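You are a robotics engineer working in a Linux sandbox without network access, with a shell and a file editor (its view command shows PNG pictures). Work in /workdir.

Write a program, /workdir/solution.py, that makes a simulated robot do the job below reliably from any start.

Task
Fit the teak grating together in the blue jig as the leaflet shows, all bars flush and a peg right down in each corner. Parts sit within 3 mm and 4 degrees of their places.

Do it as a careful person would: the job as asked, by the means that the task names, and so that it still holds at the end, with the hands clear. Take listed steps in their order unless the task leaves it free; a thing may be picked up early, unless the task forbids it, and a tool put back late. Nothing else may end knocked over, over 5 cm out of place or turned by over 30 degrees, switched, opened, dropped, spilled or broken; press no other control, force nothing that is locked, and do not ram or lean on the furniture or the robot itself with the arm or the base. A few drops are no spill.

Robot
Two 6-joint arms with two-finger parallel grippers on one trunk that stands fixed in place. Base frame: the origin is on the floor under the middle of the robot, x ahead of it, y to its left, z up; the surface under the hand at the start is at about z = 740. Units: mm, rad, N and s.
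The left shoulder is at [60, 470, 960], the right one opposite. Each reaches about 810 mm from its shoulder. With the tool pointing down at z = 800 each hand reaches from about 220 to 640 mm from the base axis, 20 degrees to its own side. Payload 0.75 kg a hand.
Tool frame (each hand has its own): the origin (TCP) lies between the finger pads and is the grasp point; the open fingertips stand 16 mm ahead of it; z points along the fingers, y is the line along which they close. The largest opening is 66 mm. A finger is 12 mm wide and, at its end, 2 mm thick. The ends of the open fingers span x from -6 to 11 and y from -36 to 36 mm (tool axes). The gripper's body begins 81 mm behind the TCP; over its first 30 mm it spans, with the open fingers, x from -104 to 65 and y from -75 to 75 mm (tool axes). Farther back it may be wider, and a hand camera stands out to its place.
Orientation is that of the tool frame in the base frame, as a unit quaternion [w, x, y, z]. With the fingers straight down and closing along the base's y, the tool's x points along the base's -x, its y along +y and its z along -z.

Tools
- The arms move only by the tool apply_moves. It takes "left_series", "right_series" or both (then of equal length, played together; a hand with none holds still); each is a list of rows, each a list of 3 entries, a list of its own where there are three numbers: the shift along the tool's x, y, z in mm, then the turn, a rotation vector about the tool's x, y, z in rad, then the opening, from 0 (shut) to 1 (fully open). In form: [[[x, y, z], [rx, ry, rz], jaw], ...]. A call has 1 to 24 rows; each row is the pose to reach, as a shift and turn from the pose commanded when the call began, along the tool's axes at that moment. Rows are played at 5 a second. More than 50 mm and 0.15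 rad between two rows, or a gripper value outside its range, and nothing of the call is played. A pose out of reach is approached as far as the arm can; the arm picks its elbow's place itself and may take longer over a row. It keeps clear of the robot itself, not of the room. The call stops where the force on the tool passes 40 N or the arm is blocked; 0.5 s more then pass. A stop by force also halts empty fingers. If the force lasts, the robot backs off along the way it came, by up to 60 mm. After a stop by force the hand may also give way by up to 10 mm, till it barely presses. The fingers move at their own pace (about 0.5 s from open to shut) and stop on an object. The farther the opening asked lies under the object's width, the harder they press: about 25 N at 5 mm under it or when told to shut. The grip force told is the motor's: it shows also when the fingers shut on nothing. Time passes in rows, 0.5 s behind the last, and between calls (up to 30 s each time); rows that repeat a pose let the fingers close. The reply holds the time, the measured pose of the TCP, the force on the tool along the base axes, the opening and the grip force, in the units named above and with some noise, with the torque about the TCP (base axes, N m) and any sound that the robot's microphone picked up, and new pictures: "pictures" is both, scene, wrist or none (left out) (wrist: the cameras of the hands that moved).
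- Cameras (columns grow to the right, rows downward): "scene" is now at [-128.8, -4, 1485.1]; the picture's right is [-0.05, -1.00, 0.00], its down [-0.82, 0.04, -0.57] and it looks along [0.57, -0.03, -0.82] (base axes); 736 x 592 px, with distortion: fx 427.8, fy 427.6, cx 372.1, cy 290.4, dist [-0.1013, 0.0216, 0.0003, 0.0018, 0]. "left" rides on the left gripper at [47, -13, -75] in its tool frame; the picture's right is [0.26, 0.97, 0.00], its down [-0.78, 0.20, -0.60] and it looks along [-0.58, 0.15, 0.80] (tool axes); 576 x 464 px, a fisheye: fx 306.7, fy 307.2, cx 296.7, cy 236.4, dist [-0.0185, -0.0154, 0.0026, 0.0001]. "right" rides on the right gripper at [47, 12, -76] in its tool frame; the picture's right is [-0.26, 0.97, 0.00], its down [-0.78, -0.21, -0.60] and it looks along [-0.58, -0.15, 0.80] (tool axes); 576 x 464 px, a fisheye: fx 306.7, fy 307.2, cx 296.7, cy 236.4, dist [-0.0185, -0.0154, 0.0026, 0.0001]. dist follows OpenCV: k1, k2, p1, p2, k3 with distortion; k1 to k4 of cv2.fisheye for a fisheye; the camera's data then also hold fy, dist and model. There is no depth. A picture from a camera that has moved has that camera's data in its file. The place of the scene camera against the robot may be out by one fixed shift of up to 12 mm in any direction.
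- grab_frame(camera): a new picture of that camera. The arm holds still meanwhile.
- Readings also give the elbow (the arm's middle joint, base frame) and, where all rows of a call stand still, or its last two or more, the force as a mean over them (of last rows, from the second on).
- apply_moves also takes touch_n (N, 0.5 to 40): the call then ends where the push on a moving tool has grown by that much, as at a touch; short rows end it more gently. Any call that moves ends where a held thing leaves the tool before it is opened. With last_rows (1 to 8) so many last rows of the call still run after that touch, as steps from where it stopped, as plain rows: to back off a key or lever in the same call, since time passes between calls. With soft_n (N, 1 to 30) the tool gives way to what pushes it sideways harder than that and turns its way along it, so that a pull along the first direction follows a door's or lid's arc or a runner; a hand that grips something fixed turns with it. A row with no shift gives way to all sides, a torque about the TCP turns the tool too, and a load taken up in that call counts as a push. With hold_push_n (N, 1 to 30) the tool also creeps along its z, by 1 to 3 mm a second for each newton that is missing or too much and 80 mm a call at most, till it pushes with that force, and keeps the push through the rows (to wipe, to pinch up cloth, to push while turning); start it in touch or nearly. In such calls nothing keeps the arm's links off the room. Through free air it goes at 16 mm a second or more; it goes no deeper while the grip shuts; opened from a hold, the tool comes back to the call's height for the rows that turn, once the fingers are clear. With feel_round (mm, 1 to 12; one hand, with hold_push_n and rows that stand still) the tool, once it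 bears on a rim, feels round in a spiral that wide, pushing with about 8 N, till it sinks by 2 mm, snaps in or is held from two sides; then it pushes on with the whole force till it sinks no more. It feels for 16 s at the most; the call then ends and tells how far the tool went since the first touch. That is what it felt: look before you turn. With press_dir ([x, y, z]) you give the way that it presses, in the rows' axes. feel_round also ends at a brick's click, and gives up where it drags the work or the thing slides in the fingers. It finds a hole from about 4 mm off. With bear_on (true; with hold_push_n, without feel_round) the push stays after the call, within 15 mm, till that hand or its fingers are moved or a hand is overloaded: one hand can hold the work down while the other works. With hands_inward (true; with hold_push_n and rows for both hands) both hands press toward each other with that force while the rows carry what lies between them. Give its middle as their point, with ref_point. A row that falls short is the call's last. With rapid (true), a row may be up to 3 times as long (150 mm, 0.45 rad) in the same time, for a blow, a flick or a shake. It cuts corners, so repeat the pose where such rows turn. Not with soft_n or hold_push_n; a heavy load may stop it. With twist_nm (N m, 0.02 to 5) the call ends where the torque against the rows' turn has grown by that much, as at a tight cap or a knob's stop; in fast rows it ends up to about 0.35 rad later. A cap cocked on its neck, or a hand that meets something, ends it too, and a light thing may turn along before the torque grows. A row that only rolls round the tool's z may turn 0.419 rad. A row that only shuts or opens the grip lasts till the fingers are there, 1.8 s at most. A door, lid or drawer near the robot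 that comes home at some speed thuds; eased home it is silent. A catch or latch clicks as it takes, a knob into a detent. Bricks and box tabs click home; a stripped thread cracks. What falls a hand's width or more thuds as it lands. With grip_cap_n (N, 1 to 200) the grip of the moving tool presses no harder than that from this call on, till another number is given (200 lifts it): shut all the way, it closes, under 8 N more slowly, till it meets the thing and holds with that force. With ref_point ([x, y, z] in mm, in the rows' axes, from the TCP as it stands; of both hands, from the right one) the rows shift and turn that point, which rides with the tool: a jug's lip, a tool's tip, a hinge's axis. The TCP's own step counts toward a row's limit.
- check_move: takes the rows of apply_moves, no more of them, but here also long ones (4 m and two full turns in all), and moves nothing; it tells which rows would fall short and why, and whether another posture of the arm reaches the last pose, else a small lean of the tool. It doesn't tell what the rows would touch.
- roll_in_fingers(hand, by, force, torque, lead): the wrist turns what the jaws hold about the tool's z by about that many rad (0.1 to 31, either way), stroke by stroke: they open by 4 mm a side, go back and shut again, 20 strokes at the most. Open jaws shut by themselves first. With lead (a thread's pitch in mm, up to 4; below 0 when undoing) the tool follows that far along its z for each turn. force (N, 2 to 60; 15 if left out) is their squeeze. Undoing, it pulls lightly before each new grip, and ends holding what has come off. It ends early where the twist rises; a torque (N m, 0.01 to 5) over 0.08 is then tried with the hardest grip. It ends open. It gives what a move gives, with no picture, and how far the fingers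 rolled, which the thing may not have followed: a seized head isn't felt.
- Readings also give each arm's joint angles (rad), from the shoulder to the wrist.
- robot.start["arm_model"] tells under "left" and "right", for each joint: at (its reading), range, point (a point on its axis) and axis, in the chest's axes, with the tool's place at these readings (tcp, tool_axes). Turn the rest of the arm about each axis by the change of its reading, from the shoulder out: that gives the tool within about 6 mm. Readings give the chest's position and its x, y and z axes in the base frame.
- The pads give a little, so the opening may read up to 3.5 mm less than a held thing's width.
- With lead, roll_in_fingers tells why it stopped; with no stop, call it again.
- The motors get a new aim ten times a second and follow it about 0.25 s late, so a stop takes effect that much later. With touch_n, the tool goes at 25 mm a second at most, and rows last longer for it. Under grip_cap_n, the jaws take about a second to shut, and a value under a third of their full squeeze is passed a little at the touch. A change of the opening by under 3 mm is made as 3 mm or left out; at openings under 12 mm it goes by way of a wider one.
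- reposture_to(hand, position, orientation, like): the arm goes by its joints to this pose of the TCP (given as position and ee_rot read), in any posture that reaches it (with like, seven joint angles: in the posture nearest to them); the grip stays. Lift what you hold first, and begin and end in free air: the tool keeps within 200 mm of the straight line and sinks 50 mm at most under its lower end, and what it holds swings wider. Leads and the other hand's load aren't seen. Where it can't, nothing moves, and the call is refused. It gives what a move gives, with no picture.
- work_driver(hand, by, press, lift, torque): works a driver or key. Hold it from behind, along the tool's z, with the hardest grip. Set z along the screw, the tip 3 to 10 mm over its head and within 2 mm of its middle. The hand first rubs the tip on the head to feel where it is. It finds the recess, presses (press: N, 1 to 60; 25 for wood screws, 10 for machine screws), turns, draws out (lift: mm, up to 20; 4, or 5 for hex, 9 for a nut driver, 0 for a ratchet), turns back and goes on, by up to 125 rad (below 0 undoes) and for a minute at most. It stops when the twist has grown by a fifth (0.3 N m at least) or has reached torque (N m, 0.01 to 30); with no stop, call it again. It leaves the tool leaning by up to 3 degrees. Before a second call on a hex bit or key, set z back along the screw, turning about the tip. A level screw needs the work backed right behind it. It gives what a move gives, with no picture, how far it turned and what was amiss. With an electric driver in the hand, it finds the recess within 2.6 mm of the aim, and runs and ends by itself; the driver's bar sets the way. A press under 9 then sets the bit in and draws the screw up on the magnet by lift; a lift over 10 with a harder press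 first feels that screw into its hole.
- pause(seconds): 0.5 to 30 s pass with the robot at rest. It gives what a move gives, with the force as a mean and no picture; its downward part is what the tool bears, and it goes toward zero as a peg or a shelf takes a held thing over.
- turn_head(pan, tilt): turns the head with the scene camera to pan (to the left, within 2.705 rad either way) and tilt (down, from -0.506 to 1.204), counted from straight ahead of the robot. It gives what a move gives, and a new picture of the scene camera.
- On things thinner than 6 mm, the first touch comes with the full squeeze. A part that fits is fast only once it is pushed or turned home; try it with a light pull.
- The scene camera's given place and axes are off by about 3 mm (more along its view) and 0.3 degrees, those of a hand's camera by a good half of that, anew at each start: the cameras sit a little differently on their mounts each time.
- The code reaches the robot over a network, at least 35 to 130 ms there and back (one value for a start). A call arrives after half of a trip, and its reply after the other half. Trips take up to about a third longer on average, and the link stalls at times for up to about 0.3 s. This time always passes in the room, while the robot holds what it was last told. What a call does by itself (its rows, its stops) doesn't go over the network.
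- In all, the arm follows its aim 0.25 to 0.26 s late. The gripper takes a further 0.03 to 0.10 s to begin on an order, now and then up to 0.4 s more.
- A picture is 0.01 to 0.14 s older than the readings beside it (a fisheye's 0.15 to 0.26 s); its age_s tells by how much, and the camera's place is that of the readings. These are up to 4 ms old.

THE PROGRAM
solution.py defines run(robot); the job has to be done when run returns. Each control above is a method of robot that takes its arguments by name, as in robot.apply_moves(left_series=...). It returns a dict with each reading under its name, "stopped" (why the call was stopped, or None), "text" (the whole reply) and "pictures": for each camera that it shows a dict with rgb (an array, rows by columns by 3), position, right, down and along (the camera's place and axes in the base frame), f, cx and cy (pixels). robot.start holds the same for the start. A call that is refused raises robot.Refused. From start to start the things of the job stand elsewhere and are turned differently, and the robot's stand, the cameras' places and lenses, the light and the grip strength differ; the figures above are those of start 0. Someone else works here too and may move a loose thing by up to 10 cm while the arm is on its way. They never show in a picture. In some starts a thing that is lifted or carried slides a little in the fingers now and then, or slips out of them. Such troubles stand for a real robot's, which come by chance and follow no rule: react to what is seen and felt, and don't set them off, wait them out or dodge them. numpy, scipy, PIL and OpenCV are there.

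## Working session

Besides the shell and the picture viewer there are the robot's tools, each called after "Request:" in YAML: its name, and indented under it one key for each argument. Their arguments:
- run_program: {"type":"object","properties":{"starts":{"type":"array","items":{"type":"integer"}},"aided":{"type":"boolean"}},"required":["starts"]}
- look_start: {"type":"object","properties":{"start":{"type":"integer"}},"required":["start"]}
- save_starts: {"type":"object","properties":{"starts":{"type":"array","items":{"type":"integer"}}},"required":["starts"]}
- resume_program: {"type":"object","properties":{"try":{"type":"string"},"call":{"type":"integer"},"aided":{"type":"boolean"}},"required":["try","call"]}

Start 0 reads:
time_s: 0.0
left_position: [277.7, 84.5, 1060.2]
left_ee_rot: [-0.003, 0.001, 1.0, 0.005]
left_force: [0.3, -0.3, -0.3]
left_ft_torque: [-0.03, 0.01, 0.0]
left_width: 65.9
left_gripper_force: 0.1
left_joint angles: [1.056, 0.305, 0.0, 1.161, 0.002, 1.688, 1.054]
left_elbow: [131.9, 342.1, 1227.9]
right_position: [324.4, -141.8, 1042.4]
right_ee_rot: [-0.004, -0.001, 1.0, -0.005]
right_force: [0.1, 0.4, 0.3]
right_ft_torque: [0.03, -0.02, 0.0]
right_width: 65.9
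right_gripper_force: 0.0
right_joint angles: [0.892, 0.222, 0.0, 1.342, 0.0, 1.592, 0.89]
right_elbow: [138.1, -374.2, 1240.1]
chest position: [0.0, -0.2, 960.0]
chest axes: [[1.0, 0.0, 0.0], [0.0, 1.0, 0.0], [0.0, 0.0, 1.0]]
head pan, tilt: [-0.051, 0.969]
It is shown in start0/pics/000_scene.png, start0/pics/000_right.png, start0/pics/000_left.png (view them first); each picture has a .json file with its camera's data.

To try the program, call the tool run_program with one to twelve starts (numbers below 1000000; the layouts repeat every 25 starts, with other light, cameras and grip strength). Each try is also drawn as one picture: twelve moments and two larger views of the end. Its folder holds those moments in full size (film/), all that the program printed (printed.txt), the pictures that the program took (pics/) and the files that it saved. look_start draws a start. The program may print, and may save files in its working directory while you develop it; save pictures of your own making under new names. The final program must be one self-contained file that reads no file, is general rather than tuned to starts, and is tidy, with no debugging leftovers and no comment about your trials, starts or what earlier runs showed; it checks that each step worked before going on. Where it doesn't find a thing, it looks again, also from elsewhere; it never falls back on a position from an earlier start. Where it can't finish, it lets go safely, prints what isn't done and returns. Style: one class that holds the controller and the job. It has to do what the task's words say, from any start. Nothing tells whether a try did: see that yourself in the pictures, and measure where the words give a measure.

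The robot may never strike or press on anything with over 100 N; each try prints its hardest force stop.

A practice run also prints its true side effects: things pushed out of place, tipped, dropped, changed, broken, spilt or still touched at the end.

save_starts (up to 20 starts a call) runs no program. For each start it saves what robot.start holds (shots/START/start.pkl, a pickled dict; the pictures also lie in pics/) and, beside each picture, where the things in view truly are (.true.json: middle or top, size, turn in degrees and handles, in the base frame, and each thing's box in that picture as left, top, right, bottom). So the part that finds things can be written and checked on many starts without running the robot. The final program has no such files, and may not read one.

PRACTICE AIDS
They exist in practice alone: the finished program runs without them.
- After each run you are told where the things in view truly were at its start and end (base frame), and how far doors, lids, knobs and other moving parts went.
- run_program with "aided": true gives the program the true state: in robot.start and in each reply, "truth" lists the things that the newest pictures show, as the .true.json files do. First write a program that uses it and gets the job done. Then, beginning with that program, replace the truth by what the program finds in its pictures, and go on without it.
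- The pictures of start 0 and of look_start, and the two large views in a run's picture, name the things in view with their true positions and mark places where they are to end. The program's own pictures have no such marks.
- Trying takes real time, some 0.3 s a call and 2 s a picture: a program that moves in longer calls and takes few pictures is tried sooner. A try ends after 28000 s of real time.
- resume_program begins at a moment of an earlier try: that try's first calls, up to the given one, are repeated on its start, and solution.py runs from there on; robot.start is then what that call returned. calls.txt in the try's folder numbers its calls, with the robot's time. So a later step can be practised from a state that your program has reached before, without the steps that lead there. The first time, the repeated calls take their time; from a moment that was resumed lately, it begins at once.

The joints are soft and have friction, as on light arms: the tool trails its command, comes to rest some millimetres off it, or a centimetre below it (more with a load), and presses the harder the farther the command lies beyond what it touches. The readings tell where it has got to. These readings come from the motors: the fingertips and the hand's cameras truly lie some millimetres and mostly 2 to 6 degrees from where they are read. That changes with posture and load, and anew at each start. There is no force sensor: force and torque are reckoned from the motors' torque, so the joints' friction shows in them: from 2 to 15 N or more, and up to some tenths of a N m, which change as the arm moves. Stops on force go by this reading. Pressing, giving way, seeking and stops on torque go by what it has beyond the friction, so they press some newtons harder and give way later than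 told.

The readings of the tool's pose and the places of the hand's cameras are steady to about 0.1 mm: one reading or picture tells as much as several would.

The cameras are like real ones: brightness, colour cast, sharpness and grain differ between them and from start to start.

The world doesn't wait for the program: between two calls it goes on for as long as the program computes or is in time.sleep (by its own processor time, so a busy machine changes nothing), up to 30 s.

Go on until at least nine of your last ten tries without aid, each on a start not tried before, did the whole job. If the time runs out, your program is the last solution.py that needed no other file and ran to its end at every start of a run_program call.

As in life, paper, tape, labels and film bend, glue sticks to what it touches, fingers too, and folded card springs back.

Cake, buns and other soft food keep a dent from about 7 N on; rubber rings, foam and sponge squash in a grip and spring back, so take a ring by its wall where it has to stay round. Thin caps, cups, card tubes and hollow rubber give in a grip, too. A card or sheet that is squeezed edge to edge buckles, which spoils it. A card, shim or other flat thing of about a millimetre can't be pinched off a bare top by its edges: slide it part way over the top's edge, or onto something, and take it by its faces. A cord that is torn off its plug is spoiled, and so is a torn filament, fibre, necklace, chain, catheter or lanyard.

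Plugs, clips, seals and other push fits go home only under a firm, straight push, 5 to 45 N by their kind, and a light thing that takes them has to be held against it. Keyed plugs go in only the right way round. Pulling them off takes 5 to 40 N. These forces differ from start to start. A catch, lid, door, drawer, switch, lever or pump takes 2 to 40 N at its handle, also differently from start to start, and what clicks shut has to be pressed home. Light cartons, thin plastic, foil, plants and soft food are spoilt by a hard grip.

```bash
cd /workdir; ls -laR . | head -50; cat start0/pics/*.json; nproc; free -g; python3 -c "import cv2, scipy, numpy; print(cv2.__version__, scipy.__version__, numpy.__version__)"
```

```text
.:
total 16
drwxr-xr-x  4 agent agent 4096 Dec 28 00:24 .
drwxr-xr-x 22 root  root  4096 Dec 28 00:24 ..
drwxr-xr-x  2 agent agent 4096 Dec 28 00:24 pics
drwxr-xr-x  3 agent agent 4096 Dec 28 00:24 start0

./pics:
total 8
drwxr-xr-x 2 agent agent 4096 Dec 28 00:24 .
drwxr-xr-x 4 agent agent 4096 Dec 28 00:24 ..

./start0:
total 12
drwxr-xr-x 3 agent agent 4096 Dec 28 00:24 .
drwxr-xr-x 4 agent agent 4096 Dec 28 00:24 ..
drwxr-xr-x 2 agent agent 4096 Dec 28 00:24 pics

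./start0/pics:
total 1356
drwxr-xr-x 2 agent agent   4096 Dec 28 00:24 .
drwxr-xr-x 3 agent agent   4096 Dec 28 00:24 ..
-rw-r--r-- 1 agent agent    271 Jan  1  1970 000_left.json
-rw-r--r-- 1 agent agent 346964 Jan  1  1970 000_left.png
-rw-r--r-- 1 agent agent    275 Jan  1  1970 000_right.json
-rw-r--r-- 1 agent agent 397003 Jan  1  1970 000_right.png
-rw-r--r-- 1 agent agent    274 Jan  1  1970 000_scene.json
-rw-r--r-- 1 agent agent 621842 Jan  1  1970 000_scene.png
{"position": [231.2, 71.3, 1135.3], "right": [-0.2543, 0.967, 0.0107], "down": [0.7805, 0.1987, 0.5928], "along": [0.5711, 0.1591, -0.8053], "f": 306.7, "cx": 296.7, "cy": 236.4, "fy": 307.2, "dist": [-0.0185, -0.0154, 0.0026, 0.0001], "model": "fisheye", "age_s": 0.234}{"position": [277.5, -128.7, 1117.3], "right": [0.2533, 0.9673, -0.012], "down": [0.7812, -0.1973, 0.5923], "along": [0.5706, -0.1594, -0.8057], "f": 306.7, "cx": 296.7, "cy": 236.4, "fy": 307.2, "dist": [-0.0185, -0.0154, 0.0026, 0.0001], "model": "fisheye", "age_s": 0.251}{"position": [-128.8, -4.0, 1485.1], "right": [-0.0513, -0.9987, 0.0], "down": [-0.823, 0.0423, -0.5664], "along": [0.5657, -0.0291, -0.8241], "f": 427.8, "cx": 372.1, "cy": 290.4, "fy": 427.6, "dist": [-0.1013, 0.0216, 0.0003, 0.0018, 0], "model": "radial", "age_s": 0.052}2
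               total        used        free      shared  buff/cache   available
Mem:               3           0           3           0           0           3
Swap:              0           0           0
4.12.0 1.16.1 2.3.5
```

View /workdir/start0/pics/000_scene.png

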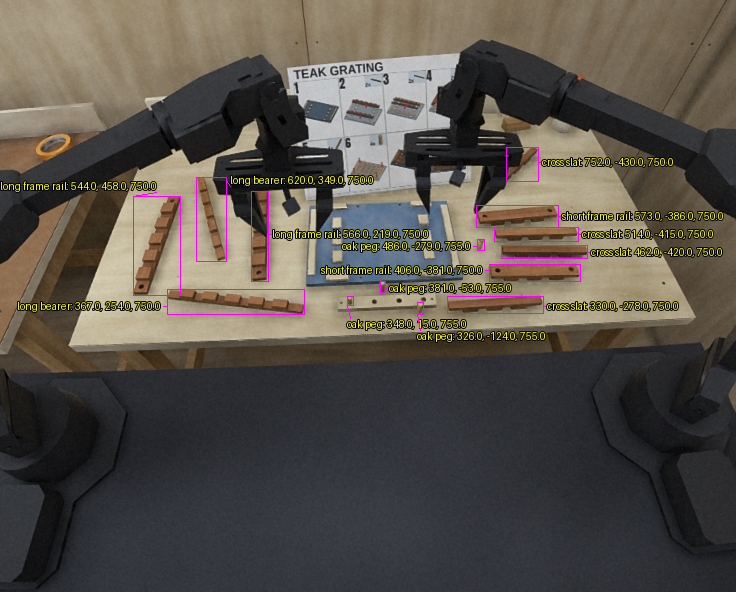

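View /workdir/start0/pics/000_right.png

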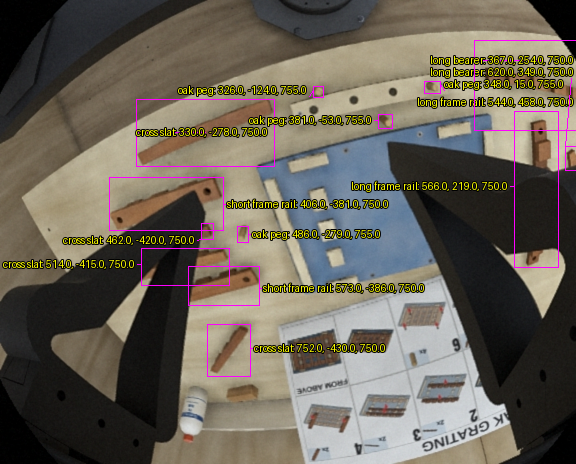

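View /workdir/start0/pics/000_left.png

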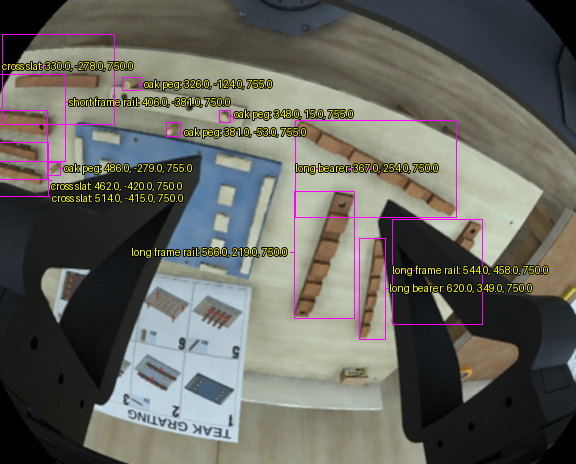

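Request:
save_starts:
  starts: [0,1,2,3,4,5,6,7,8,9,10,11]

```text
shots/0: start.pkl, pics/000_scene.true.json, pics/000_right.true.json, pics/000_left.true.json
shots/1: start.pkl, pics/000_scene.true.json, pics/000_right.true.json, pics/000_left.true.json
shots/2: start.pkl, pics/000_scene.true.json, pics/000_right.true.json, pics/000_left.true.json
shots/3: start.pkl, pics/000_scene.true.json, pics/000_right.true.json, pics/000_left.true.json
shots/4: start.pkl, pics/000_scene.true.json, pics/000_right.true.json, pics/000_left.true.json
shots/5: start.pkl, pics/000_scene.true.json, pics/000_right.true.json, pics/000_left.true.json
shots/6: start.pkl, pics/000_scene.true.json, pics/000_right.true.json, pics/000_left.true.json
shots/7: start.pkl, pics/000_scene.true.json, pics/000_right.true.json, pics/000_left.true.json
shots/8: start.pkl, pics/000_scene.true.json, pics/000_right.true.json, pics/000_left.true.json
shots/9: start.pkl, pics/000_scene.true.json, pics/000_right.true.json, pics/000_left.true.json
shots/10: start.pkl, pics/000_scene.true.json, pics/000_right.true.json, pics/000_left.true.json
shots/11: start.pkl, pics/000_scene.true.json, pics/000_right.true.json, pics/000_left.true.json
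```

Request:
look_start:
  start: 1

```text
time_s: 0.0
left_position: [352.4, 39.0, 1029.3]
left_ee_rot: [-0.003, 0.0, 1.0, 0.007]
left_force: [1.4, -0.7, 0.7]
left_ft_torque: [0.03, 0.03, -0.01]
left_width: 66.1
left_gripper_force: 0.1
left_joint angles: [0.976, 0.665, 0.0, 0.67, -0.002, 1.82, 0.974]
left_elbow: [189.9, 277.9, 1158.9]
right_position: [342.5, -240.5, 1081.7]
right_ee_rot: [-0.004, 0.0, 1.0, -0.004]
right_force: [-0.2, 0.2, -0.3]
right_ft_torque: [-0.02, -0.01, 0.01]
right_width: 66.1
right_gripper_force: 0.1
right_joint angles: [0.682, 0.026, 0.0, 1.468, 0.0, 1.66, 0.682]
right_elbow: [112.0, -427.9, 1258.0]
chest position: [0.0, -0.1, 960.1]
chest axes: [[1.0, 0.0, 0.0], [0.0, 1.0, 0.0], [0.0, 0.0, 1.0]]
head pan, tilt: [-0.089, 0.833]
pictures: runs/002_start1/pics/000_scene.png, runs/002_start1/pics/000_right.png, runs/002_start1/pics/000_left.png
```

```bash
cd /workdir; cat shots/0/pics/000_scene.true.json; echo; python3 -c "
import pickle
d=pickle.load(open('shots/0/start.pkl','rb'))
for k,v in d.items():
    if k=='pictures':
        for c,p in v.items(): print(c,{a:(b if a!='rgb' else b.shape) for a,b in p.items()})
    else: print(k,v)
"; ls shots/0/pics
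```

```text
{"time_s": 0.0, "things": [{"name": "long frame rail", "centre": [544.0, 458.0, 750.0], "size": [292.0, 30.0, 20.0], "yaw": 178.0, "tilt": 0, "foot_top_z": [740.0, 760.0], "box": [133, 196, 180, 295]}, {"name": "long bearer", "centre": [620.0, 349.0, 750.0], "size": [292.0, 18.0, 20.0], "yaw": 20.0, "tilt": 0, "foot_top_z": [740.0, 760.0], "box": [196, 177, 226, 261]}, {"name": "long bearer", "centre": [367.0, 254.0, 750.0], "size": [292.0, 18.0, 20.0], "yaw": 80.0, "tilt": 0, "foot_top_z": [740.0, 760.0], "box": [167, 289, 304, 314]}, {"name": "long frame rail", "centre": [566.0, 219.0, 750.0], "size": [292.0, 30.0, 20.0], "yaw": 5.0, "tilt": 0, "foot_top_z": [740.0, 760.0], "box": [251, 191, 268, 281]}, {"name": "short frame rail", "centre": [406.0, -381.0, 750.0], "size": [192.0, 30.0, 20.0], "yaw": -91.0, "tilt": 0, "foot_top_z": [740.0, 760.0], "box": [489, 264, 580, 281]}, {"name": "cross slat", "centre": [330.0, -278.0, 750.0], "size": [192.0, 18.0, 20.0], "yaw": -89.0, "tilt": 0, "foot_top_z": [740.0, 760.0], "box": [447, 296, 543, 313]}, {"name": "cross slat", "centre": [462.0, -420.0, 750.0], "size": [192.0, 18.0, 20.0], "yaw": -93.0, "tilt": 0, "foot_top_z": [740.0, 760.0], "box": [501, 245, 587, 258]}, {"name": "cross slat", "centre": [514.0, -415.0, 750.0], "size": [192.0, 18.0, 20.0], "yaw": -90.0, "tilt": 0, "foot_top_z": [740.0, 760.0], "box": [494, 227, 578, 241]}, {"name": "cross slat", "centre": [752.0, -430.0, 750.0], "size": [192.0, 18.0, 20.0], "yaw": -46.0, "tilt": 0, "foot_top_z": [740.0, 760.0], "box": [506, 147, 538, 181]}, {"name": "short frame rail", "centre": [573.0, -386.0, 750.0], "size": [192.0, 30.0, 20.0], "yaw": -85.0, "tilt": 0, "foot_top_z": [740.0, 760.0], "box": [476, 205, 558, 227]}, {"name": "oak peg", "centre": [348.0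, 15.0, 755.0], "size": [10.0, 10.0, 30.0], "yaw": -90.0, "tilt": 0, "foot_top_z": [740.0, 770.0], "box": [347, 296, 353, 305]}, {"name": "oak peg", "centre": [381.0, -53.0, 755.0], "size": [10.0, 10.0, 30.0], "yaw": -30.0, "tilt": 0, "foot_top_z": [740.0, 770.0], "box": [380, 281, 385, 292]}, {"name": "oak peg", "centre": [326.0, -124.0, 755.0], "size": [10.0, 10.0, 30.0], "yaw": 51.0, "tilt": 0, "foot_top_z": [740.0, 770.0], "box": [417, 302, 423, 314]}, {"name": "oak peg", "centre": [486.0, -279.0, 755.0], "size": [10.0, 10.0, 30.0], "yaw": 47.0, "tilt": 0, "foot_top_z": [740.0, 770.0], "box": [477, 239, 484, 250]}]}
stopped None
text time_s: 0.0
left_position: [277.7, 84.5, 1060.2]
left_ee_rot: [-0.003, 0.001, 1.0, 0.005]
left_force: [0.3, -0.3, -0.3]
left_ft_torque: [-0.03, 0.01, 0.0]
left_width: 65.9
left_gripper_force: 0.1
left_joint angles: [1.056, 0.305, 0.0, 1.161, 0.002, 1.688, 1.054]
left_elbow: [131.9, 342.1, 1227.9]
right_position: [324.4, -141.8, 1042.4]
right_ee_rot: [-0.004, -0.001, 1.0, -0.005]
right_force: [0.1, 0.4, 0.3]
right_ft_torque: [0.03, -0.02, 0.0]
right_width: 65.9
right_gripper_force: 0.0
right_joint angles: [0.892, 0.222, 0.0, 1.342, 0.0, 1.592, 0.89]
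right_elbow: [138.1, -374.2, 1240.1]
chest position: [0.0, -0.2, 960.0]
chest axes: [[1.0, 0.0, 0.0], [0.0, 1.0, 0.0], [0.0, 0.0, 1.0]]
head pan, tilt: [-0.051, 0.969]
time_s 0.0
left_position [277.7, 84.5, 1060.2]
left_ee_rot [-0.003, 0.001, 1.0, 0.005]
left_force [0.3, -0.3, -0.3]
left_ft_torque [-0.03, 0.01, 0.0]
left_width 65.9
left_gripper_force 0.1
left_joint angles [1.056, 0.305, 0.0, 1.161, 0.002, 1.688, 1.054]
left_elbow [131.9, 342.1, 1227.9]
right_position [324.4, -141.8, 1042.4]
right_ee_rot [-0.004, -0.001, 1.0, -0.005]
right_force [0.1, 0.4, 0.3]
right_ft_torque [0.03, -0.02, 0.0]
right_width 65.9
right_gripper_force 0.0
right_joint angles [0.892, 0.222, 0.0, 1.342, 0.0, 1.592, 0.89]
right_elbow [138.1, -374.2, 1240.1]
chest position [0.0, -0.2, 960.0]
chest axes [[1.0, 0.0, 0.0], [0.0, 1.0, 0.0], [0.0, 0.0, 1.0]]
head pan, tilt [-0.051, 0.969]
scene {'position': array([-128.8,   -4. , 1485.1]), 'right': array([-0.0513, -0.9987,  0.    ]), 'down': array([-0.823 ,  0.0423, -0.5664]), 'along': array([ 0.5657, -0.0291, -0.8241]), 'f': 427.8, 'cx': 372.1, 'cy': 290.4, 'fy': 427.6, 'dist': array([-0.1013,  0.0216,  0.0003,  0.0018,  0.    ]), 'model': 'radial', 'age_s': 0.052, 'rgb': (592, 736, 3)}
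right {'position': array([ 277.5, -128.7, 1117.3]), 'right': array([ 0.2533,  0.9673, -0.012 ]), 'down': array([ 0.7812, -0.1973,  0.5923]), 'along': array([ 0.5706, -0.1594, -0.8057]), 'f': 306.7, 'cx': 296.7, 'cy': 236.4, 'fy': 307.2, 'dist': array([-0.0185, -0.0154,  0.0026,  0.0001]), 'model': 'fisheye', 'age_s': 0.251, 'rgb': (464, 576, 3)}
left {'position': array([ 231.2,   71.3, 1135.3]), 'right': array([-0.2543,  0.967 ,  0.0107]), 'down': array([0.7805, 0.1987, 0.5928]), 'along': array([ 0.5711,  0.1591, -0.8053]), 'f': 306.7, 'cx': 296.7, 'cy': 236.4, 'fy': 307.2, 'dist': array([-0.0185, -0.0154,  0.0026,  0.0001]), 'model': 'fisheye', 'age_s': 0.234, 'rgb': (464, 576, 3)}
arm_model {'left': {'at': [1.0561, 0.30473, 0.0, 1.16047, 0.00209, 1.68843, 1.05366], 'range': [[-3.05433, 3.05433], [-1.81514, 1.22173], [0.0, 0.0], [0.03491, 3.10669], [-3.05433, 3.05433], [-1.8326, 2.19911], [-3.05433, 3.05433]], 'point': [[60.0, 470.0, -48.0], [60.0, 470.0, 0.0], [60.0, 470.0, 0.0], [132.3, 342.2, 268.3], [230.2, 169.1, 289.4], [279.1, 82.5, 299.9], [278.3, 83.5, 195.1]], 'axis': [[0.0, 0.0, -1.0], [0.8705, 0.4922, 0.0], [0.0, 0.0, 0.0], [0.8705, 0.4922, 0.0], [-0.4895, 0.8656, -0.1053], [0.8706, 0.492, -0.0021], [0.0078, -0.0096, 0.9999]], 'slides': [False, False, False, False, False, False, False], 'tcp': [277.6, 84.4, 100.1], 'tool_axes': [[-1.0, 0.0019, 0.007], [0.0019, 1.0, 0.0095], [-0.007, 0.0096, -0.9999]]}, 'right': {'at': [0.89239, 0.22113, 0.0, 1.34163, 0.00035, 1.59174, 0.88942], 'range': [[-3.05433, 3.05433], [-1.81514, 1.22173], [0.0, 0.0], [0.03491, 3.10669], [-3.05433, 3.05433], [-1.8326, 2.19911], [-3.05433, 3.05433]], 'point': [[60.0, -470.0, -48.1], [60.0, -470.0, 0.0], [60.0, -470.0, 0.0], [137.8, -373.5, 279.6], [263.3, -217.8, 281.2], [326.0, -140.0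, 282.0], [325.1, -141.0, 177.3]], 'axis': [[0.0, 0.0, 1.0], [-0.7786, 0.6275, 0.0], [0.0, 0.0, 0.0], [-0.7786, 0.6275, 0.0], [0.6275, 0.7786, 0.0079], [-0.7786, 0.6275, 0.0004], [-0.0085, -0.0099, -0.9999]], 'slides': [False, False, False, False, False, False, False], 'tcp': [324.4, -141.9, 82.3], 'tool_axes': [[-1.0, -0.0022, 0.0077], [-0.0023, 0.9999, -0.0099], [-0.0077, -0.0099, -0.9999]]}}
000_left.json
000_left.png
000_left.true.json
000_right.json
000_right.png
000_right.true.json
000_scene.json
000_scene.png
000_scene.true.json
```

View /workdir/runs/002_start1/pics/000_scene.png

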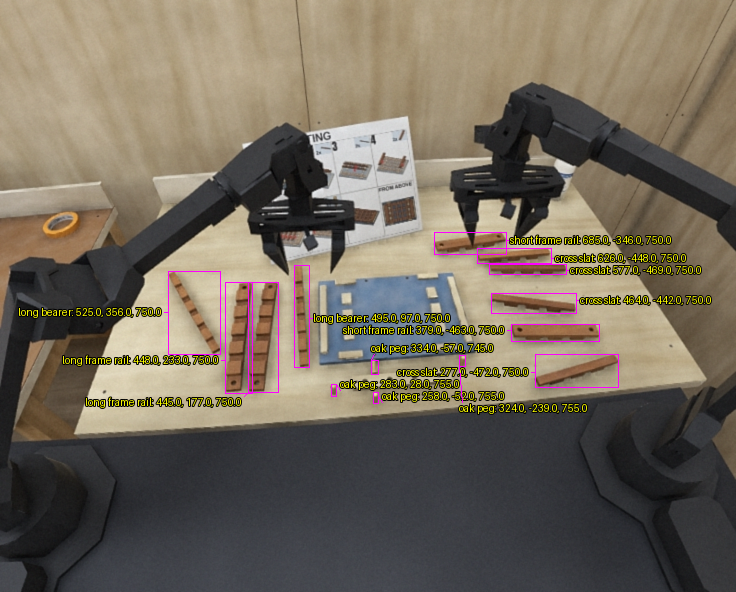

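```bash
cd /workdir; mkdir -p v; python3 -c "
import json
for s in range(12):
    seen={}
    for c in ['scene','left','right']:
        for t in json.load(open(f'shots/{s}/pics/000_{c}.true.json'))['things']:
            seen[(t['name'],tuple(t['centre']))]=t
    print('start',s,len(seen))
    for t in seen.values(): print('   ',t['name'],t['centre'],t['size'],t['yaw'],t['tilt'],[ (k,v) for k,v in t.items() if k not in ('name','centre','size','yaw','tilt','box','foot_top_z')])
"
python3 -c "
import cv2,numpy as np
ims=[cv2.imread(f'shots/{s}/pics/000_scene.png')[40:440] for s in range(12)]
for k in range(2):
    cv2.imwrite(f'v/m{k}.png',np.vstack([np.hstack(ims[6*k+2*i:6*k+2*i+2]) for i in range(3)]))
"
```

```text
start 0 14
    long frame rail [544.0, 458.0, 750.0] [292.0, 30.0, 20.0] 178.0 0 []
    long bearer [620.0, 349.0, 750.0] [292.0, 18.0, 20.0] 20.0 0 []
    long bearer [367.0, 254.0, 750.0] [292.0, 18.0, 20.0] 80.0 0 []
    long frame rail [566.0, 219.0, 750.0] [292.0, 30.0, 20.0] 5.0 0 []
    short frame rail [406.0, -381.0, 750.0] [192.0, 30.0, 20.0] -91.0 0 []
    cross slat [330.0, -278.0, 750.0] [192.0, 18.0, 20.0] -89.0 0 []
    cross slat [462.0, -420.0, 750.0] [192.0, 18.0, 20.0] -93.0 0 []
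    cross slat [514.0, -415.0, 750.0] [192.0, 18.0, 20.0] -90.0 0 []
    cross slat [752.0, -430.0, 750.0] [192.0, 18.0, 20.0] -46.0 0 []
    short frame rail [573.0, -386.0, 750.0] [192.0, 30.0, 20.0] -85.0 0 []
    oak peg [348.0, 15.0, 755.0] [10.0, 10.0, 30.0] -90.0 0 []
    oak peg [381.0, -53.0, 755.0] [10.0, 10.0, 30.0] -30.0 0 []
    oak peg [326.0, -124.0, 755.0] [10.0, 10.0, 30.0] 51.0 0 []
    oak peg [486.0, -279.0, 755.0] [10.0, 10.0, 30.0] 47.0 0 []
start 1 14
    long frame rail [448.0, 233.0, 750.0] [292.0, 30.0, 20.0] 1.0 0 []
    long bearer [495.0, 97.0, 750.0] [292.0, 18.0, 20.0] 4.0 0 []
    long bearer [525.0, 356.0, 750.0] [292.0, 18.0, 20.0] 32.0 0 []
    long frame rail [445.0, 177.0, 750.0] [292.0, 30.0, 20.0] -2.0 0 []
    short frame rail [379.0, -463.0, 750.0] [192.0, 30.0, 20.0] -96.0 0 []
    cross slat [277.0, -472.0, 750.0] [192.0, 18.0, 20.0] -80.0 0 []
    cross slat [464.0, -442.0, 750.0] [192.0, 18.0, 20.0] 75.0 0 []
    cross slat [626.0, -448.0, 750.0] [192.0, 18.0, 20.0] -88.0 0 []
    cross slat [577.0, -469.0, 750.0] [192.0, 18.0, 20.0] 85.0 0 []
    short frame rail [685.0, -346.0, 750.0] [192.0, 30.0, 20.0] 97.0 0 []
    oak peg [283.0, 28.0, 755.0] [10.0, 10.0, 30.0] 175.0 0 []
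    oak peg [334.0, -57.0, 745.0] [10.0, 10.0, 30.0] -90.0 90 []
    oak peg [258.0, -52.0, 755.0] [10.0, 10.0, 30.0] 150.0 0 []
    oak peg [324.0, -239.0, 755.0] [10.0, 10.0, 30.0] -44.0 0 []
start 2 14
    long frame rail [584.0, 338.0, 750.0] [292.0, 30.0, 20.0] -5.0 0 []
    long bearer [527.0, 207.0, 750.0] [292.0, 18.0, 20.0] -5.0 0 []
    long bearer [581.0, 469.0, 750.0] [292.0, 18.0, 20.0] -13.0 0 []
    long frame rail [550.0, 280.0, 750.0] [292.0, 30.0, 20.0] 0.0 0 []
    short frame rail [438.0, -300.0, 750.0] [192.0, 30.0, 20.0] -89.0 0 []
    cross slat [377.0, -147.0, 750.0] [192.0, 18.0, 20.0] 94.0 0 []
    cross slat [520.0, -304.0, 750.0] [192.0, 18.0, 20.0] 84.0 0 []
    cross slat [375.0, -439.0, 750.0] [192.0, 18.0, 20.0] 88.0 0 []
    cross slat [718.0, -204.0, 750.0] [192.0, 18.0, 20.0] 105.0 0 []
    short frame rail [602.0, -357.0, 750.0] [192.0, 30.0, 20.0] -102.0 0 []
    oak peg [434.0, 115.0, 755.0] [10.0, 10.0, 30.0] -166.0 0 []
    oak peg [371.0, -4.0, 755.0] [10.0, 10.0, 30.0] -138.0 0 []
    oak peg [430.0, -117.0, 755.0] [10.0, 10.0, 30.0] -39.0 0 []
    oak peg [415.0, -174.0, 755.0] [10.0, 10.0, 30.0] -52.0 0 []
start 3 14
    long frame rail [457.0, 453.0, 750.0] [292.0, 30.0, 20.0] 1.0 0 []
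    long bearer [546.0, 146.0, 750.0] [292.0, 18.0, 20.0] -1.0 0 []
    long bearer [511.0, 350.0, 750.0] [292.0, 18.0, 20.0] 5.0 0 []
    long frame rail [566.0, 265.0, 750.0] [292.0, 30.0, 20.0] -174.0 0 []
    short frame rail [389.0, -354.0, 750.0] [192.0, 30.0, 20.0] -87.0 0 []
    cross slat [314.0, -240.0, 750.0] [192.0, 18.0, 20.0] 87.0 0 []
    cross slat [460.0, -419.0, 750.0] [192.0, 18.0, 20.0] -100.0 0 []
    cross slat [573.0, -408.0, 750.0] [192.0, 18.0, 20.0] -76.0 0 []
    cross slat [569.0, -267.0, 750.0] [192.0, 18.0, 20.0] 177.0 0 []
    short frame rail [709.0, -373.0, 750.0] [192.0, 30.0, 20.0] -91.0 0 []
    oak peg [359.0, 120.0, 755.0] [10.0, 10.0, 30.0] -103.0 0 []
    oak peg [331.0, 118.0, 755.0] [10.0, 10.0, 30.0] -148.0 0 []
    oak peg [306.0, -83.0, 755.0] [10.0, 10.0, 30.0] 89.0 0 []
    oak peg [384.0, -128.0, 755.0] [10.0, 10.0, 30.0] 78.0 0 []
start 4 14
    long frame rail [681.0, 466.0, 750.0] [292.0, 30.0, 20.0] 162.0 0 []
    long bearer [549.0, 215.0, 750.0] [292.0, 18.0, 20.0] -1.0 0 []
    long bearer [591.0, 176.0, 750.0] [292.0, 18.0, 20.0] 178.0 0 []
    long frame rail [510.0, 276.0, 750.0] [292.0, 30.0, 20.0] -4.0 0 []
    short frame rail [452.0, -360.0, 750.0] [192.0, 30.0, 20.0] -88.0 0 []
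    cross slat [401.0, -241.0, 750.0] [192.0, 18.0, 20.0] -88.0 0 []
    cross slat [522.0, -313.0, 750.0] [192.0, 18.0, 20.0] -85.0 0 []
    cross slat [743.0, -321.0, 750.0] [192.0, 18.0, 20.0] -87.0 0 []
    cross slat [641.0, -387.0, 750.0] [192.0, 18.0, 20.0] -98.0 0 []
    short frame rail [579.0, -415.0, 750.0] [192.0, 30.0, 20.0] -85.0 0 []
    oak peg [372.0, 129.0, 755.0] [10.0, 10.0, 30.0] -129.0 0 []
    oak peg [444.0, 9.0, 755.0] [10.0, 10.0, 30.0] 6.0 0 []
    oak peg [358.0, 43.0, 755.0] [10.0, 10.0, 30.0] -168.0 0 []
    oak peg [369.0, -15.0, 755.0] [10.0, 10.0, 30.0] 159.0 0 []
start 5 14
    long frame rail [506.0, 384.0, 750.0] [292.0, 30.0, 20.0] 0.0 0 []
    long bearer [568.0, 249.0, 750.0] [292.0, 18.0, 20.0] -169.0 0 []
    long bearer [554.0, 474.0, 750.0] [292.0, 18.0, 20.0] -19.0 0 []
    long frame rail [499.0, 327.0, 750.0] [292.0, 30.0, 20.0] 0.0 0 []
    short frame rail [398.0, -297.0, 750.0] [192.0, 30.0, 20.0] -93.0 0 []
    cross slat [343.0, -243.0, 750.0] [192.0, 18.0, 20.0] -95.0 0 []
    cross slat [457.0, -261.0, 750.0] [192.0, 18.0, 20.0] -90.0 0 []
    cross slat [555.0, -371.0, 750.0] [192.0, 18.0, 20.0] -73.0 0 []
    cross slat [580.0, -228.0, 750.0] [192.0, 18.0, 20.0] 8.0 0 []
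    short frame rail [654.0, -391.0, 750.0] [192.0, 30.0, 20.0] -81.0 0 []
    oak peg [358.0, 149.0, 755.0] [10.0, 10.0, 30.0] 42.0 0 []
    oak peg [328.0, 78.0, 755.0] [10.0, 10.0, 30.0] 13.0 0 []
    oak peg [304.0, 127.0, 755.0] [10.0, 10.0, 30.0] 162.0 0 []
    oak peg [375.0, -33.0, 755.0] [10.0, 10.0, 30.0] 128.0 0 []
start 6 14
    long frame rail [457.0, 444.0, 750.0] [292.0, 30.0, 20.0] 0.0 0 []
    long bearer [503.0, 305.0, 750.0] [292.0, 18.0, 20.0] 5.0 0 []
    long bearer [519.0, 540.0, 750.0] [292.0, 18.0, 20.0] -11.0 0 []
    long frame rail [470.0, 371.0, 750.0] [292.0, 30.0, 20.0] -2.0 0 []
    short frame rail [360.0, -343.0, 750.0] [192.0, 30.0, 20.0] -130.0 0 []
    cross slat [260.0, -81.0, 750.0] [192.0, 18.0, 20.0] -88.0 0 []
    cross slat [533.0, -215.0, 750.0] [192.0, 18.0, 20.0] -95.0 0 []
    cross slat [480.0, -251.0, 750.0] [192.0, 18.0, 20.0] -95.0 0 []
    cross slat [592.0, -259.0, 750.0] [192.0, 18.0, 20.0] -101.0 0 []
    short frame rail [667.0, -315.0, 750.0] [192.0, 30.0, 20.0] -93.0 0 []
    oak peg [318.0, 260.0, 755.0] [10.0, 10.0, 30.0] 162.0 0 []
    oak peg [268.0, 222.0, 755.0] [10.0, 10.0, 30.0] -133.0 0 []
    oak peg [317.0, 73.0, 755.0] [10.0, 10.0, 30.0] 11.0 0 []
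    oak peg [343.0, 18.0, 755.0] [10.0, 10.0, 30.0] -15.0 0 []
start 7 14
    long frame rail [526.0, 340.0, 750.0] [292.0, 30.0, 20.0] -2.0 0 []
    long bearer [597.0, 202.0, 750.0] [292.0, 18.0, 20.0] 1.0 0 []
    long bearer [593.0, 446.0, 750.0] [292.0, 18.0, 20.0] 176.0 0 []
    long frame rail [657.0, 264.0, 750.0] [292.0, 30.0, 20.0] 0.0 0 []
    short frame rail [451.0, -298.0, 750.0] [192.0, 30.0, 20.0] -92.0 0 []
    cross slat [374.0, -237.0, 750.0] [192.0, 18.0, 20.0] -107.0 0 []
    cross slat [507.0, -366.0, 750.0] [192.0, 18.0, 20.0] -95.0 0 []
    cross slat [562.0, -309.0, 750.0] [192.0, 18.0, 20.0] -88.0 0 []
    cross slat [700.0, -292.0, 750.0] [192.0, 18.0, 20.0] -77.0 0 []
    short frame rail [611.0, -377.0, 750.0] [192.0, 30.0, 20.0] -88.0 0 []
    oak peg [423.0, 216.0, 755.0] [10.0, 10.0, 30.0] -3.0 0 []
    oak peg [444.0, 72.0, 755.0] [10.0, 10.0, 30.0] 119.0 0 []
    oak peg [374.0, -13.0, 755.0] [10.0, 10.0, 30.0] 148.0 0 []
    oak peg [350.0, -89.0, 755.0] [10.0, 10.0, 30.0] 93.0 0 []
start 8 14
    long frame rail [505.0, 439.0, 750.0] [292.0, 30.0, 20.0] 0.0 0 []
    long bearer [574.0, 297.0, 750.0] [292.0, 18.0, 20.0] -6.0 0 []
    long bearer [497.0, 518.0, 750.0] [292.0, 18.0, 20.0] -177.0 0 []
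    long frame rail [560.0, 384.0, 750.0] [292.0, 30.0, 20.0] -1.0 0 []
    short frame rail [466.0, -255.0, 750.0] [192.0, 30.0, 20.0] -89.0 0 []
    cross slat [397.0, -168.0, 750.0] [192.0, 18.0, 20.0] 88.0 0 []
    cross slat [508.0, -230.0, 750.0] [192.0, 18.0, 20.0] -90.0 0 []
    cross slat [570.0, -289.0, 750.0] [192.0, 18.0, 20.0] -88.0 0 []
    cross slat [735.0, -257.0, 750.0] [192.0, 18.0, 20.0] 89.0 0 []
    short frame rail [642.0, -207.0, 750.0] [192.0, 30.0, 20.0] -107.0 0 []
    oak peg [425.0, 185.0, 755.0] [10.0, 10.0, 30.0] -155.0 0 []
    oak peg [349.0, 181.0, 755.0] [10.0, 10.0, 30.0] -148.0 0 []
    oak peg [338.0, 96.0, 755.0] [10.0, 10.0, 30.0] 95.0 0 []
    oak peg [364.0, -27.0, 755.0] [10.0, 10.0, 30.0] 131.0 0 []
start 9 14
    long frame rail [499.0, 414.0, 750.0] [292.0, 30.0, 20.0] 0.0 0 []
    long bearer [457.0, 251.0, 750.0] [292.0, 18.0, 20.0] -4.0 0 []
    long bearer [522.0, 554.0, 750.0] [292.0, 18.0, 20.0] -150.0 0 []
    long frame rail [455.0, 330.0, 750.0] [292.0, 30.0, 20.0] 0.0 0 []
    short frame rail [401.0, -268.0, 750.0] [192.0, 30.0, 20.0] -94.0 0 []
    cross slat [323.0, -282.0, 750.0] [192.0, 18.0, 20.0] -97.0 0 []
    cross slat [452.0, -294.0, 750.0] [192.0, 18.0, 20.0] -93.0 0 []
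    cross slat [495.0, -246.0, 750.0] [192.0, 18.0, 20.0] 88.0 0 []
    cross slat [692.0, -337.0, 750.0] [192.0, 18.0, 20.0] 107.0 0 []
    short frame rail [588.0, -243.0, 750.0] [192.0, 30.0, 20.0] -77.0 0 []
    oak peg [303.0, 183.0, 755.0] [10.0, 10.0, 30.0] -48.0 0 []
    oak peg [307.0, 148.0, 755.0] [10.0, 10.0, 30.0] 71.0 0 []
    oak peg [310.0, 10.0, 755.0] [10.0, 10.0, 30.0] -42.0 0 []
    oak peg [309.0, 39.0, 755.0] [10.0, 10.0, 30.0] -140.0 0 []
start 10 14
    long frame rail [421.0, 243.0, 750.0] [292.0, 30.0, 20.0] 3.0 0 []
    long bearer [503.0, 105.0, 750.0] [292.0, 18.0, 20.0] -4.0 0 []
    long bearer [494.0, 323.0, 750.0] [292.0, 18.0, 20.0] -12.0 0 []
    long frame rail [459.0, 177.0, 750.0] [292.0, 30.0, 20.0] 1.0 0 []
    short frame rail [353.0, -532.0, 750.0] [192.0, 30.0, 20.0] -87.0 0 []
    cross slat [286.0, -445.0, 750.0] [192.0, 18.0, 20.0] -90.0 0 []
    cross slat [454.0, -490.0, 750.0] [192.0, 18.0, 20.0] 88.0 0 []
    cross slat [432.0, -342.0, 750.0] [192.0, 18.0, 20.0] -167.0 0 []
    cross slat [704.0, -355.0, 750.0] [192.0, 18.0, 20.0] 19.0 0 []
    short frame rail [583.0, -474.0, 750.0] [192.0, 30.0, 20.0] 20.0 0 []
    oak peg [266.0, -9.0, 755.0] [10.0, 10.0, 30.0] 108.0 0 []
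    oak peg [271.0, -70.0, 755.0] [10.0, 10.0, 30.0] 41.0 0 []
    oak peg [321.0, -80.0, 755.0] [10.0, 10.0, 30.0] 22.0 0 []
    oak peg [327.0, -176.0, 745.0] [10.0, 10.0, 30.0] -90.0 90 []
start 11 14
    long frame rail [529.0, 426.0, 750.0] [292.0, 30.0, 20.0] 3.0 0 []
    long bearer [470.0, 147.0, 750.0] [292.0, 18.0, 20.0] -175.0 0 []
    long bearer [514.0, 314.0, 750.0] [292.0, 18.0, 20.0] -25.0 0 []
    long frame rail [457.0, 205.0, 750.0] [292.0, 30.0, 20.0] 0.0 0 []
    short frame rail [361.0, -374.0, 750.0] [192.0, 30.0, 20.0] -98.0 0 []
    cross slat [299.0, -352.0, 750.0] [192.0, 18.0, 20.0] -91.0 0 []
    cross slat [429.0, -367.0, 750.0] [192.0, 18.0, 20.0] -93.0 0 []
    cross slat [513.0, -496.0, 750.0] [192.0, 18.0, 20.0] -76.0 0 []
    cross slat [724.0, -441.0, 750.0] [192.0, 18.0, 20.0] -85.0 0 []
    short frame rail [591.0, -339.0, 750.0] [192.0, 30.0, 20.0] -89.0 0 []
    oak peg [368.0, 12.0, 755.0] [10.0, 10.0, 30.0] 133.0 0 []
    oak peg [296.0, -103.0, 755.0] [10.0, 10.0, 30.0] -49.0 0 []
    oak peg [391.0, -124.0, 755.0] [10.0, 10.0, 30.0] 44.0 0 []
    oak peg [328.0, -228.0, 755.0] [10.0, 10.0, 30.0] 87.0 0 []
```

View /workdir/v/m0.png

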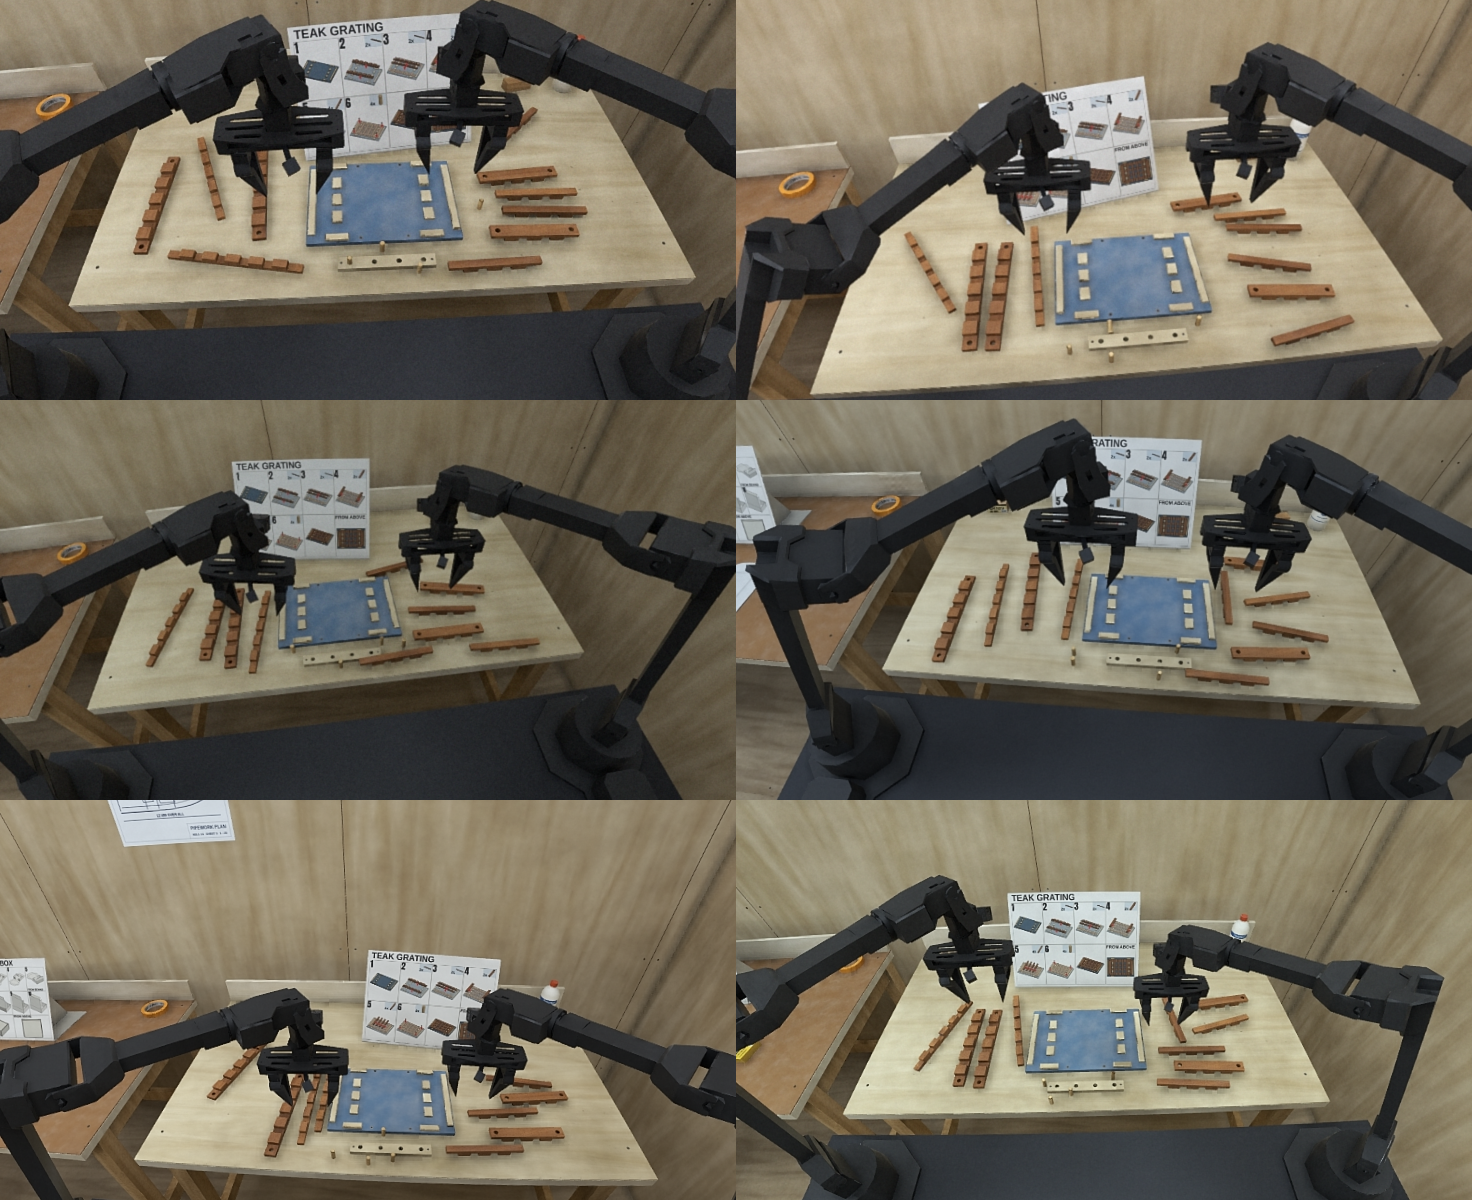

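View /workdir/v/m1.png

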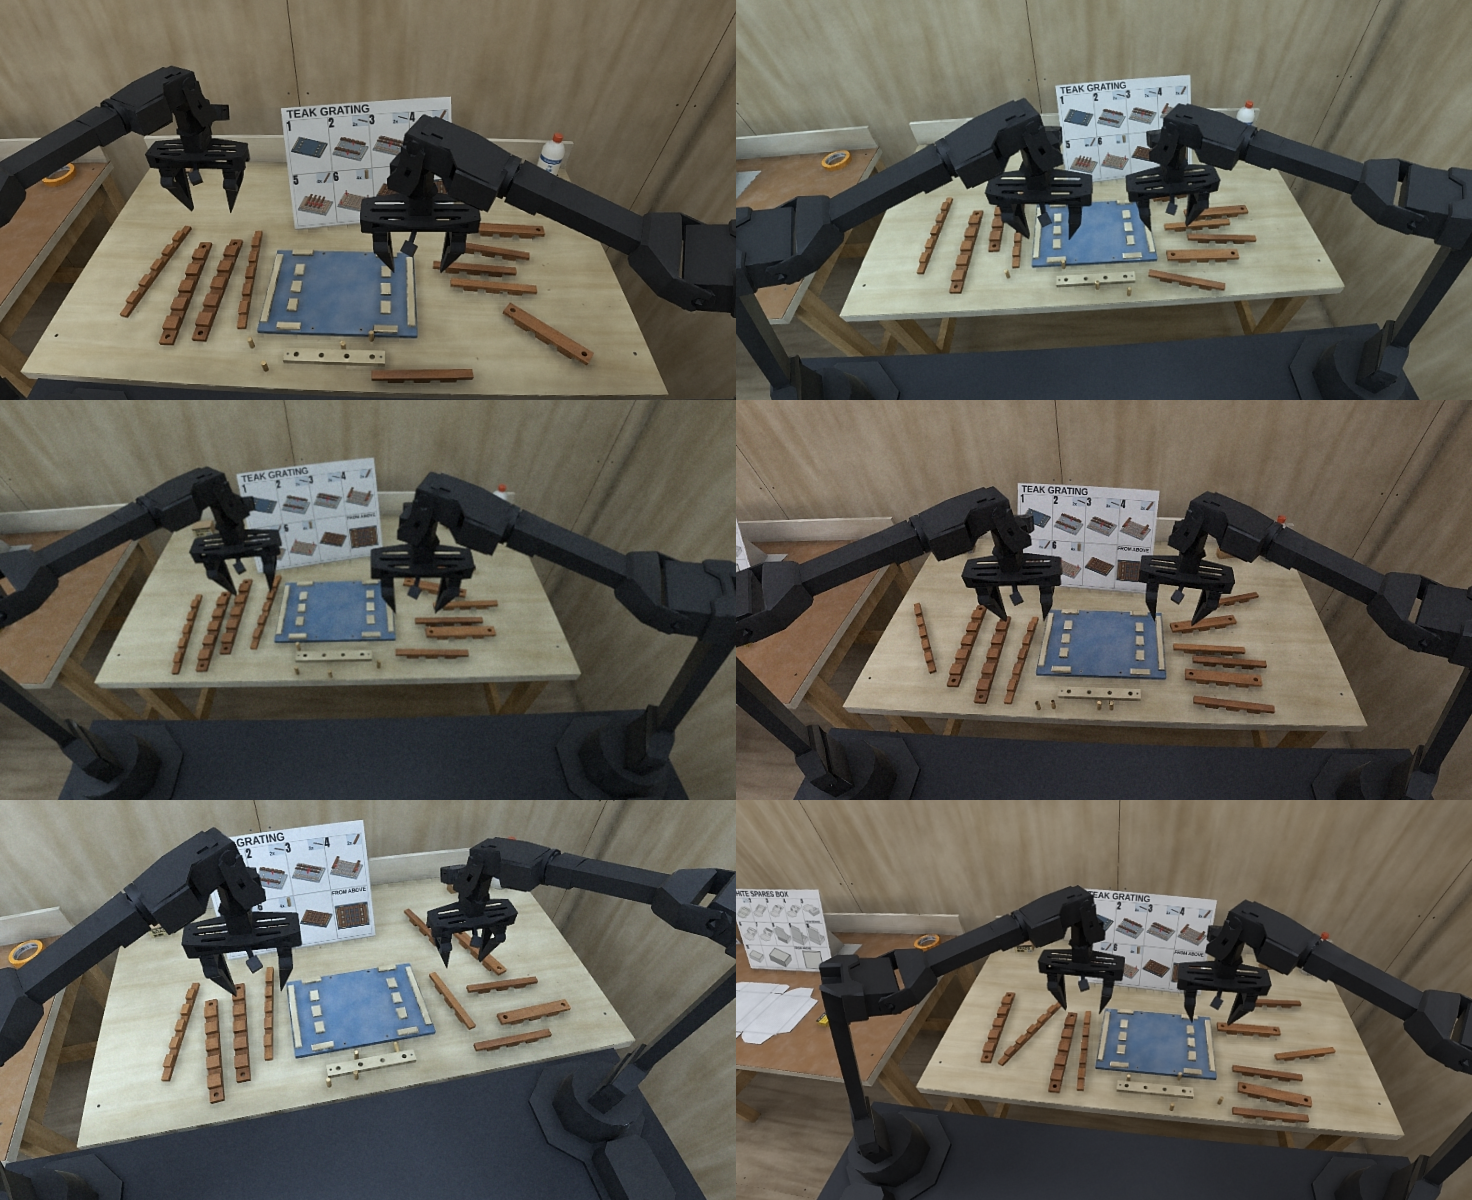

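```bash
cd /workdir; cat > base.py <<'EOF'
import numpy as np, pickle, cv2
from scipy.spatial.transform import Rotation as Rot
def q2R(q): return Rot.from_quat([q[1],q[2],q[3],q[0]]).as_matrix()
def R2q(R):
    q=Rot.from_matrix(R).as_quat(); return [float(q[3]),float(q[0]),float(q[1]),float(q[2])]
DOWN=np.diag([-1.,1,-1])
def ori(yaw=0,pitch=0,roll=0):
    return Rot.from_euler('ZYX',[yaw,-pitch,roll],degrees=True).as_matrix()@DOWN
class B:
    def __init__(s,robot):
        s.r=robot; s.last=robot.start; s.log=[]
        s.cmd={h:(np.array(robot.start[h+'_position']),q2R(robot.start[h+'_ee_rot'])) for h in('left','right')}
        s.jaw={'left':1.,'right':1.}
    def rec(s,tag,o):
        s.last=o; s.log.append((tag,{k:v for k,v in o.items()},{h:(c[0].copy(),c[1].copy()) for h,c in s.cmd.items()}))
    def go(s,h,p,R,jaw=None,step=30,pics='none',hold=1,tag='',**kw):
        p=np.array(p,float)
        if jaw is not None: s.jaw[h]=jaw
        while True:
            p0,R0=s.cmd[h]
            d=R0.T@(p-p0); rv=Rot.from_matrix(R0.T@R).as_rotvec()
            n=max(1,int(np.ceil(max(np.linalg.norm(d)/step,np.linalg.norm(rv)/0.12))))
            m=min(n,24-hold)
            rows=[[(d*(i+1)/n).tolist(),(rv*(i+1)/n).tolist(),s.jaw[h]] for i in range(m)]
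            rows+=[rows[-1]]*hold
            o=s.r.apply_moves(**{h+'_series':rows},pictures=pics if m==n else 'none',**kw)
            s.cmd[h]=(p0+R0@d*m/n,R0@Rot.from_rotvec(rv*m/n).as_matrix())
            s.rec(tag,o)
            e=np.array(o[h+'_position'])-s.cmd[h][0]; er=np.degrees(Rot.from_matrix(q2R(o[h+'_ee_rot'])@s.cmd[h][1].T).as_rotvec())
            print(tag,h,'cmd',s.cmd[h][0].round(1),'err',e.round(1),er.round(2),'F',o[h+'_force'],'w',o[h+'_width'],o['stopped'],'t',o['time_s'])
            if m==n or o['stopped']: return o
    def save(s):
        pickle.dump(s.log,open('log.pkl','wb'))
EOF
cat base.py > solution.py; cat >> solution.py <<'EOF'
def run(robot):
    b=B(robot)
    print(robot.start.keys()); print(robot.start.get('truth'))
    o=b.go('left',[300,480,1050],ori(0),tag='park')
    print(o['text'])
    o=b.go('right',[300,-480,1050],ori(0),tag='park',pics='scene')
    print(o['text']); print(o.keys()); print(o.get('truth'))
    for p,R in [([560,40,1000],ori(20,30)),([620,-60,1000],ori(20,30)),([680,-120,980],ori(20,30)),([680,-20,980],ori(20,30)),([670,-120,900],ori(20,30)),([670,-20,900],ori(20,30)),
                ([500,-60,950],ori(0,-20)),([500,-60,880],ori(0,-20)),([500,-150,830],ori(0,-10)),([500,30,830],ori(0,-10)),([500,-60,850],ori(80,0)),([480,-380,830],ori(0,0)),([400,-380,810],ori(0,0))]:
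        o=b.go('right',p,R,pics='wrist')
    b.go('right',[300,-480,1050],ori(0),tag='park')
    for p,R in [([560,220,900],ori(0,-20)),([480,220,820],ori(0,0)),([540,220,820],ori(-80,0)),([370,250,820],ori(0,0))]:
        o=b.go('left',p,R,pics='wrist')
    b.save()
EOF
```

```text
(no output)
```

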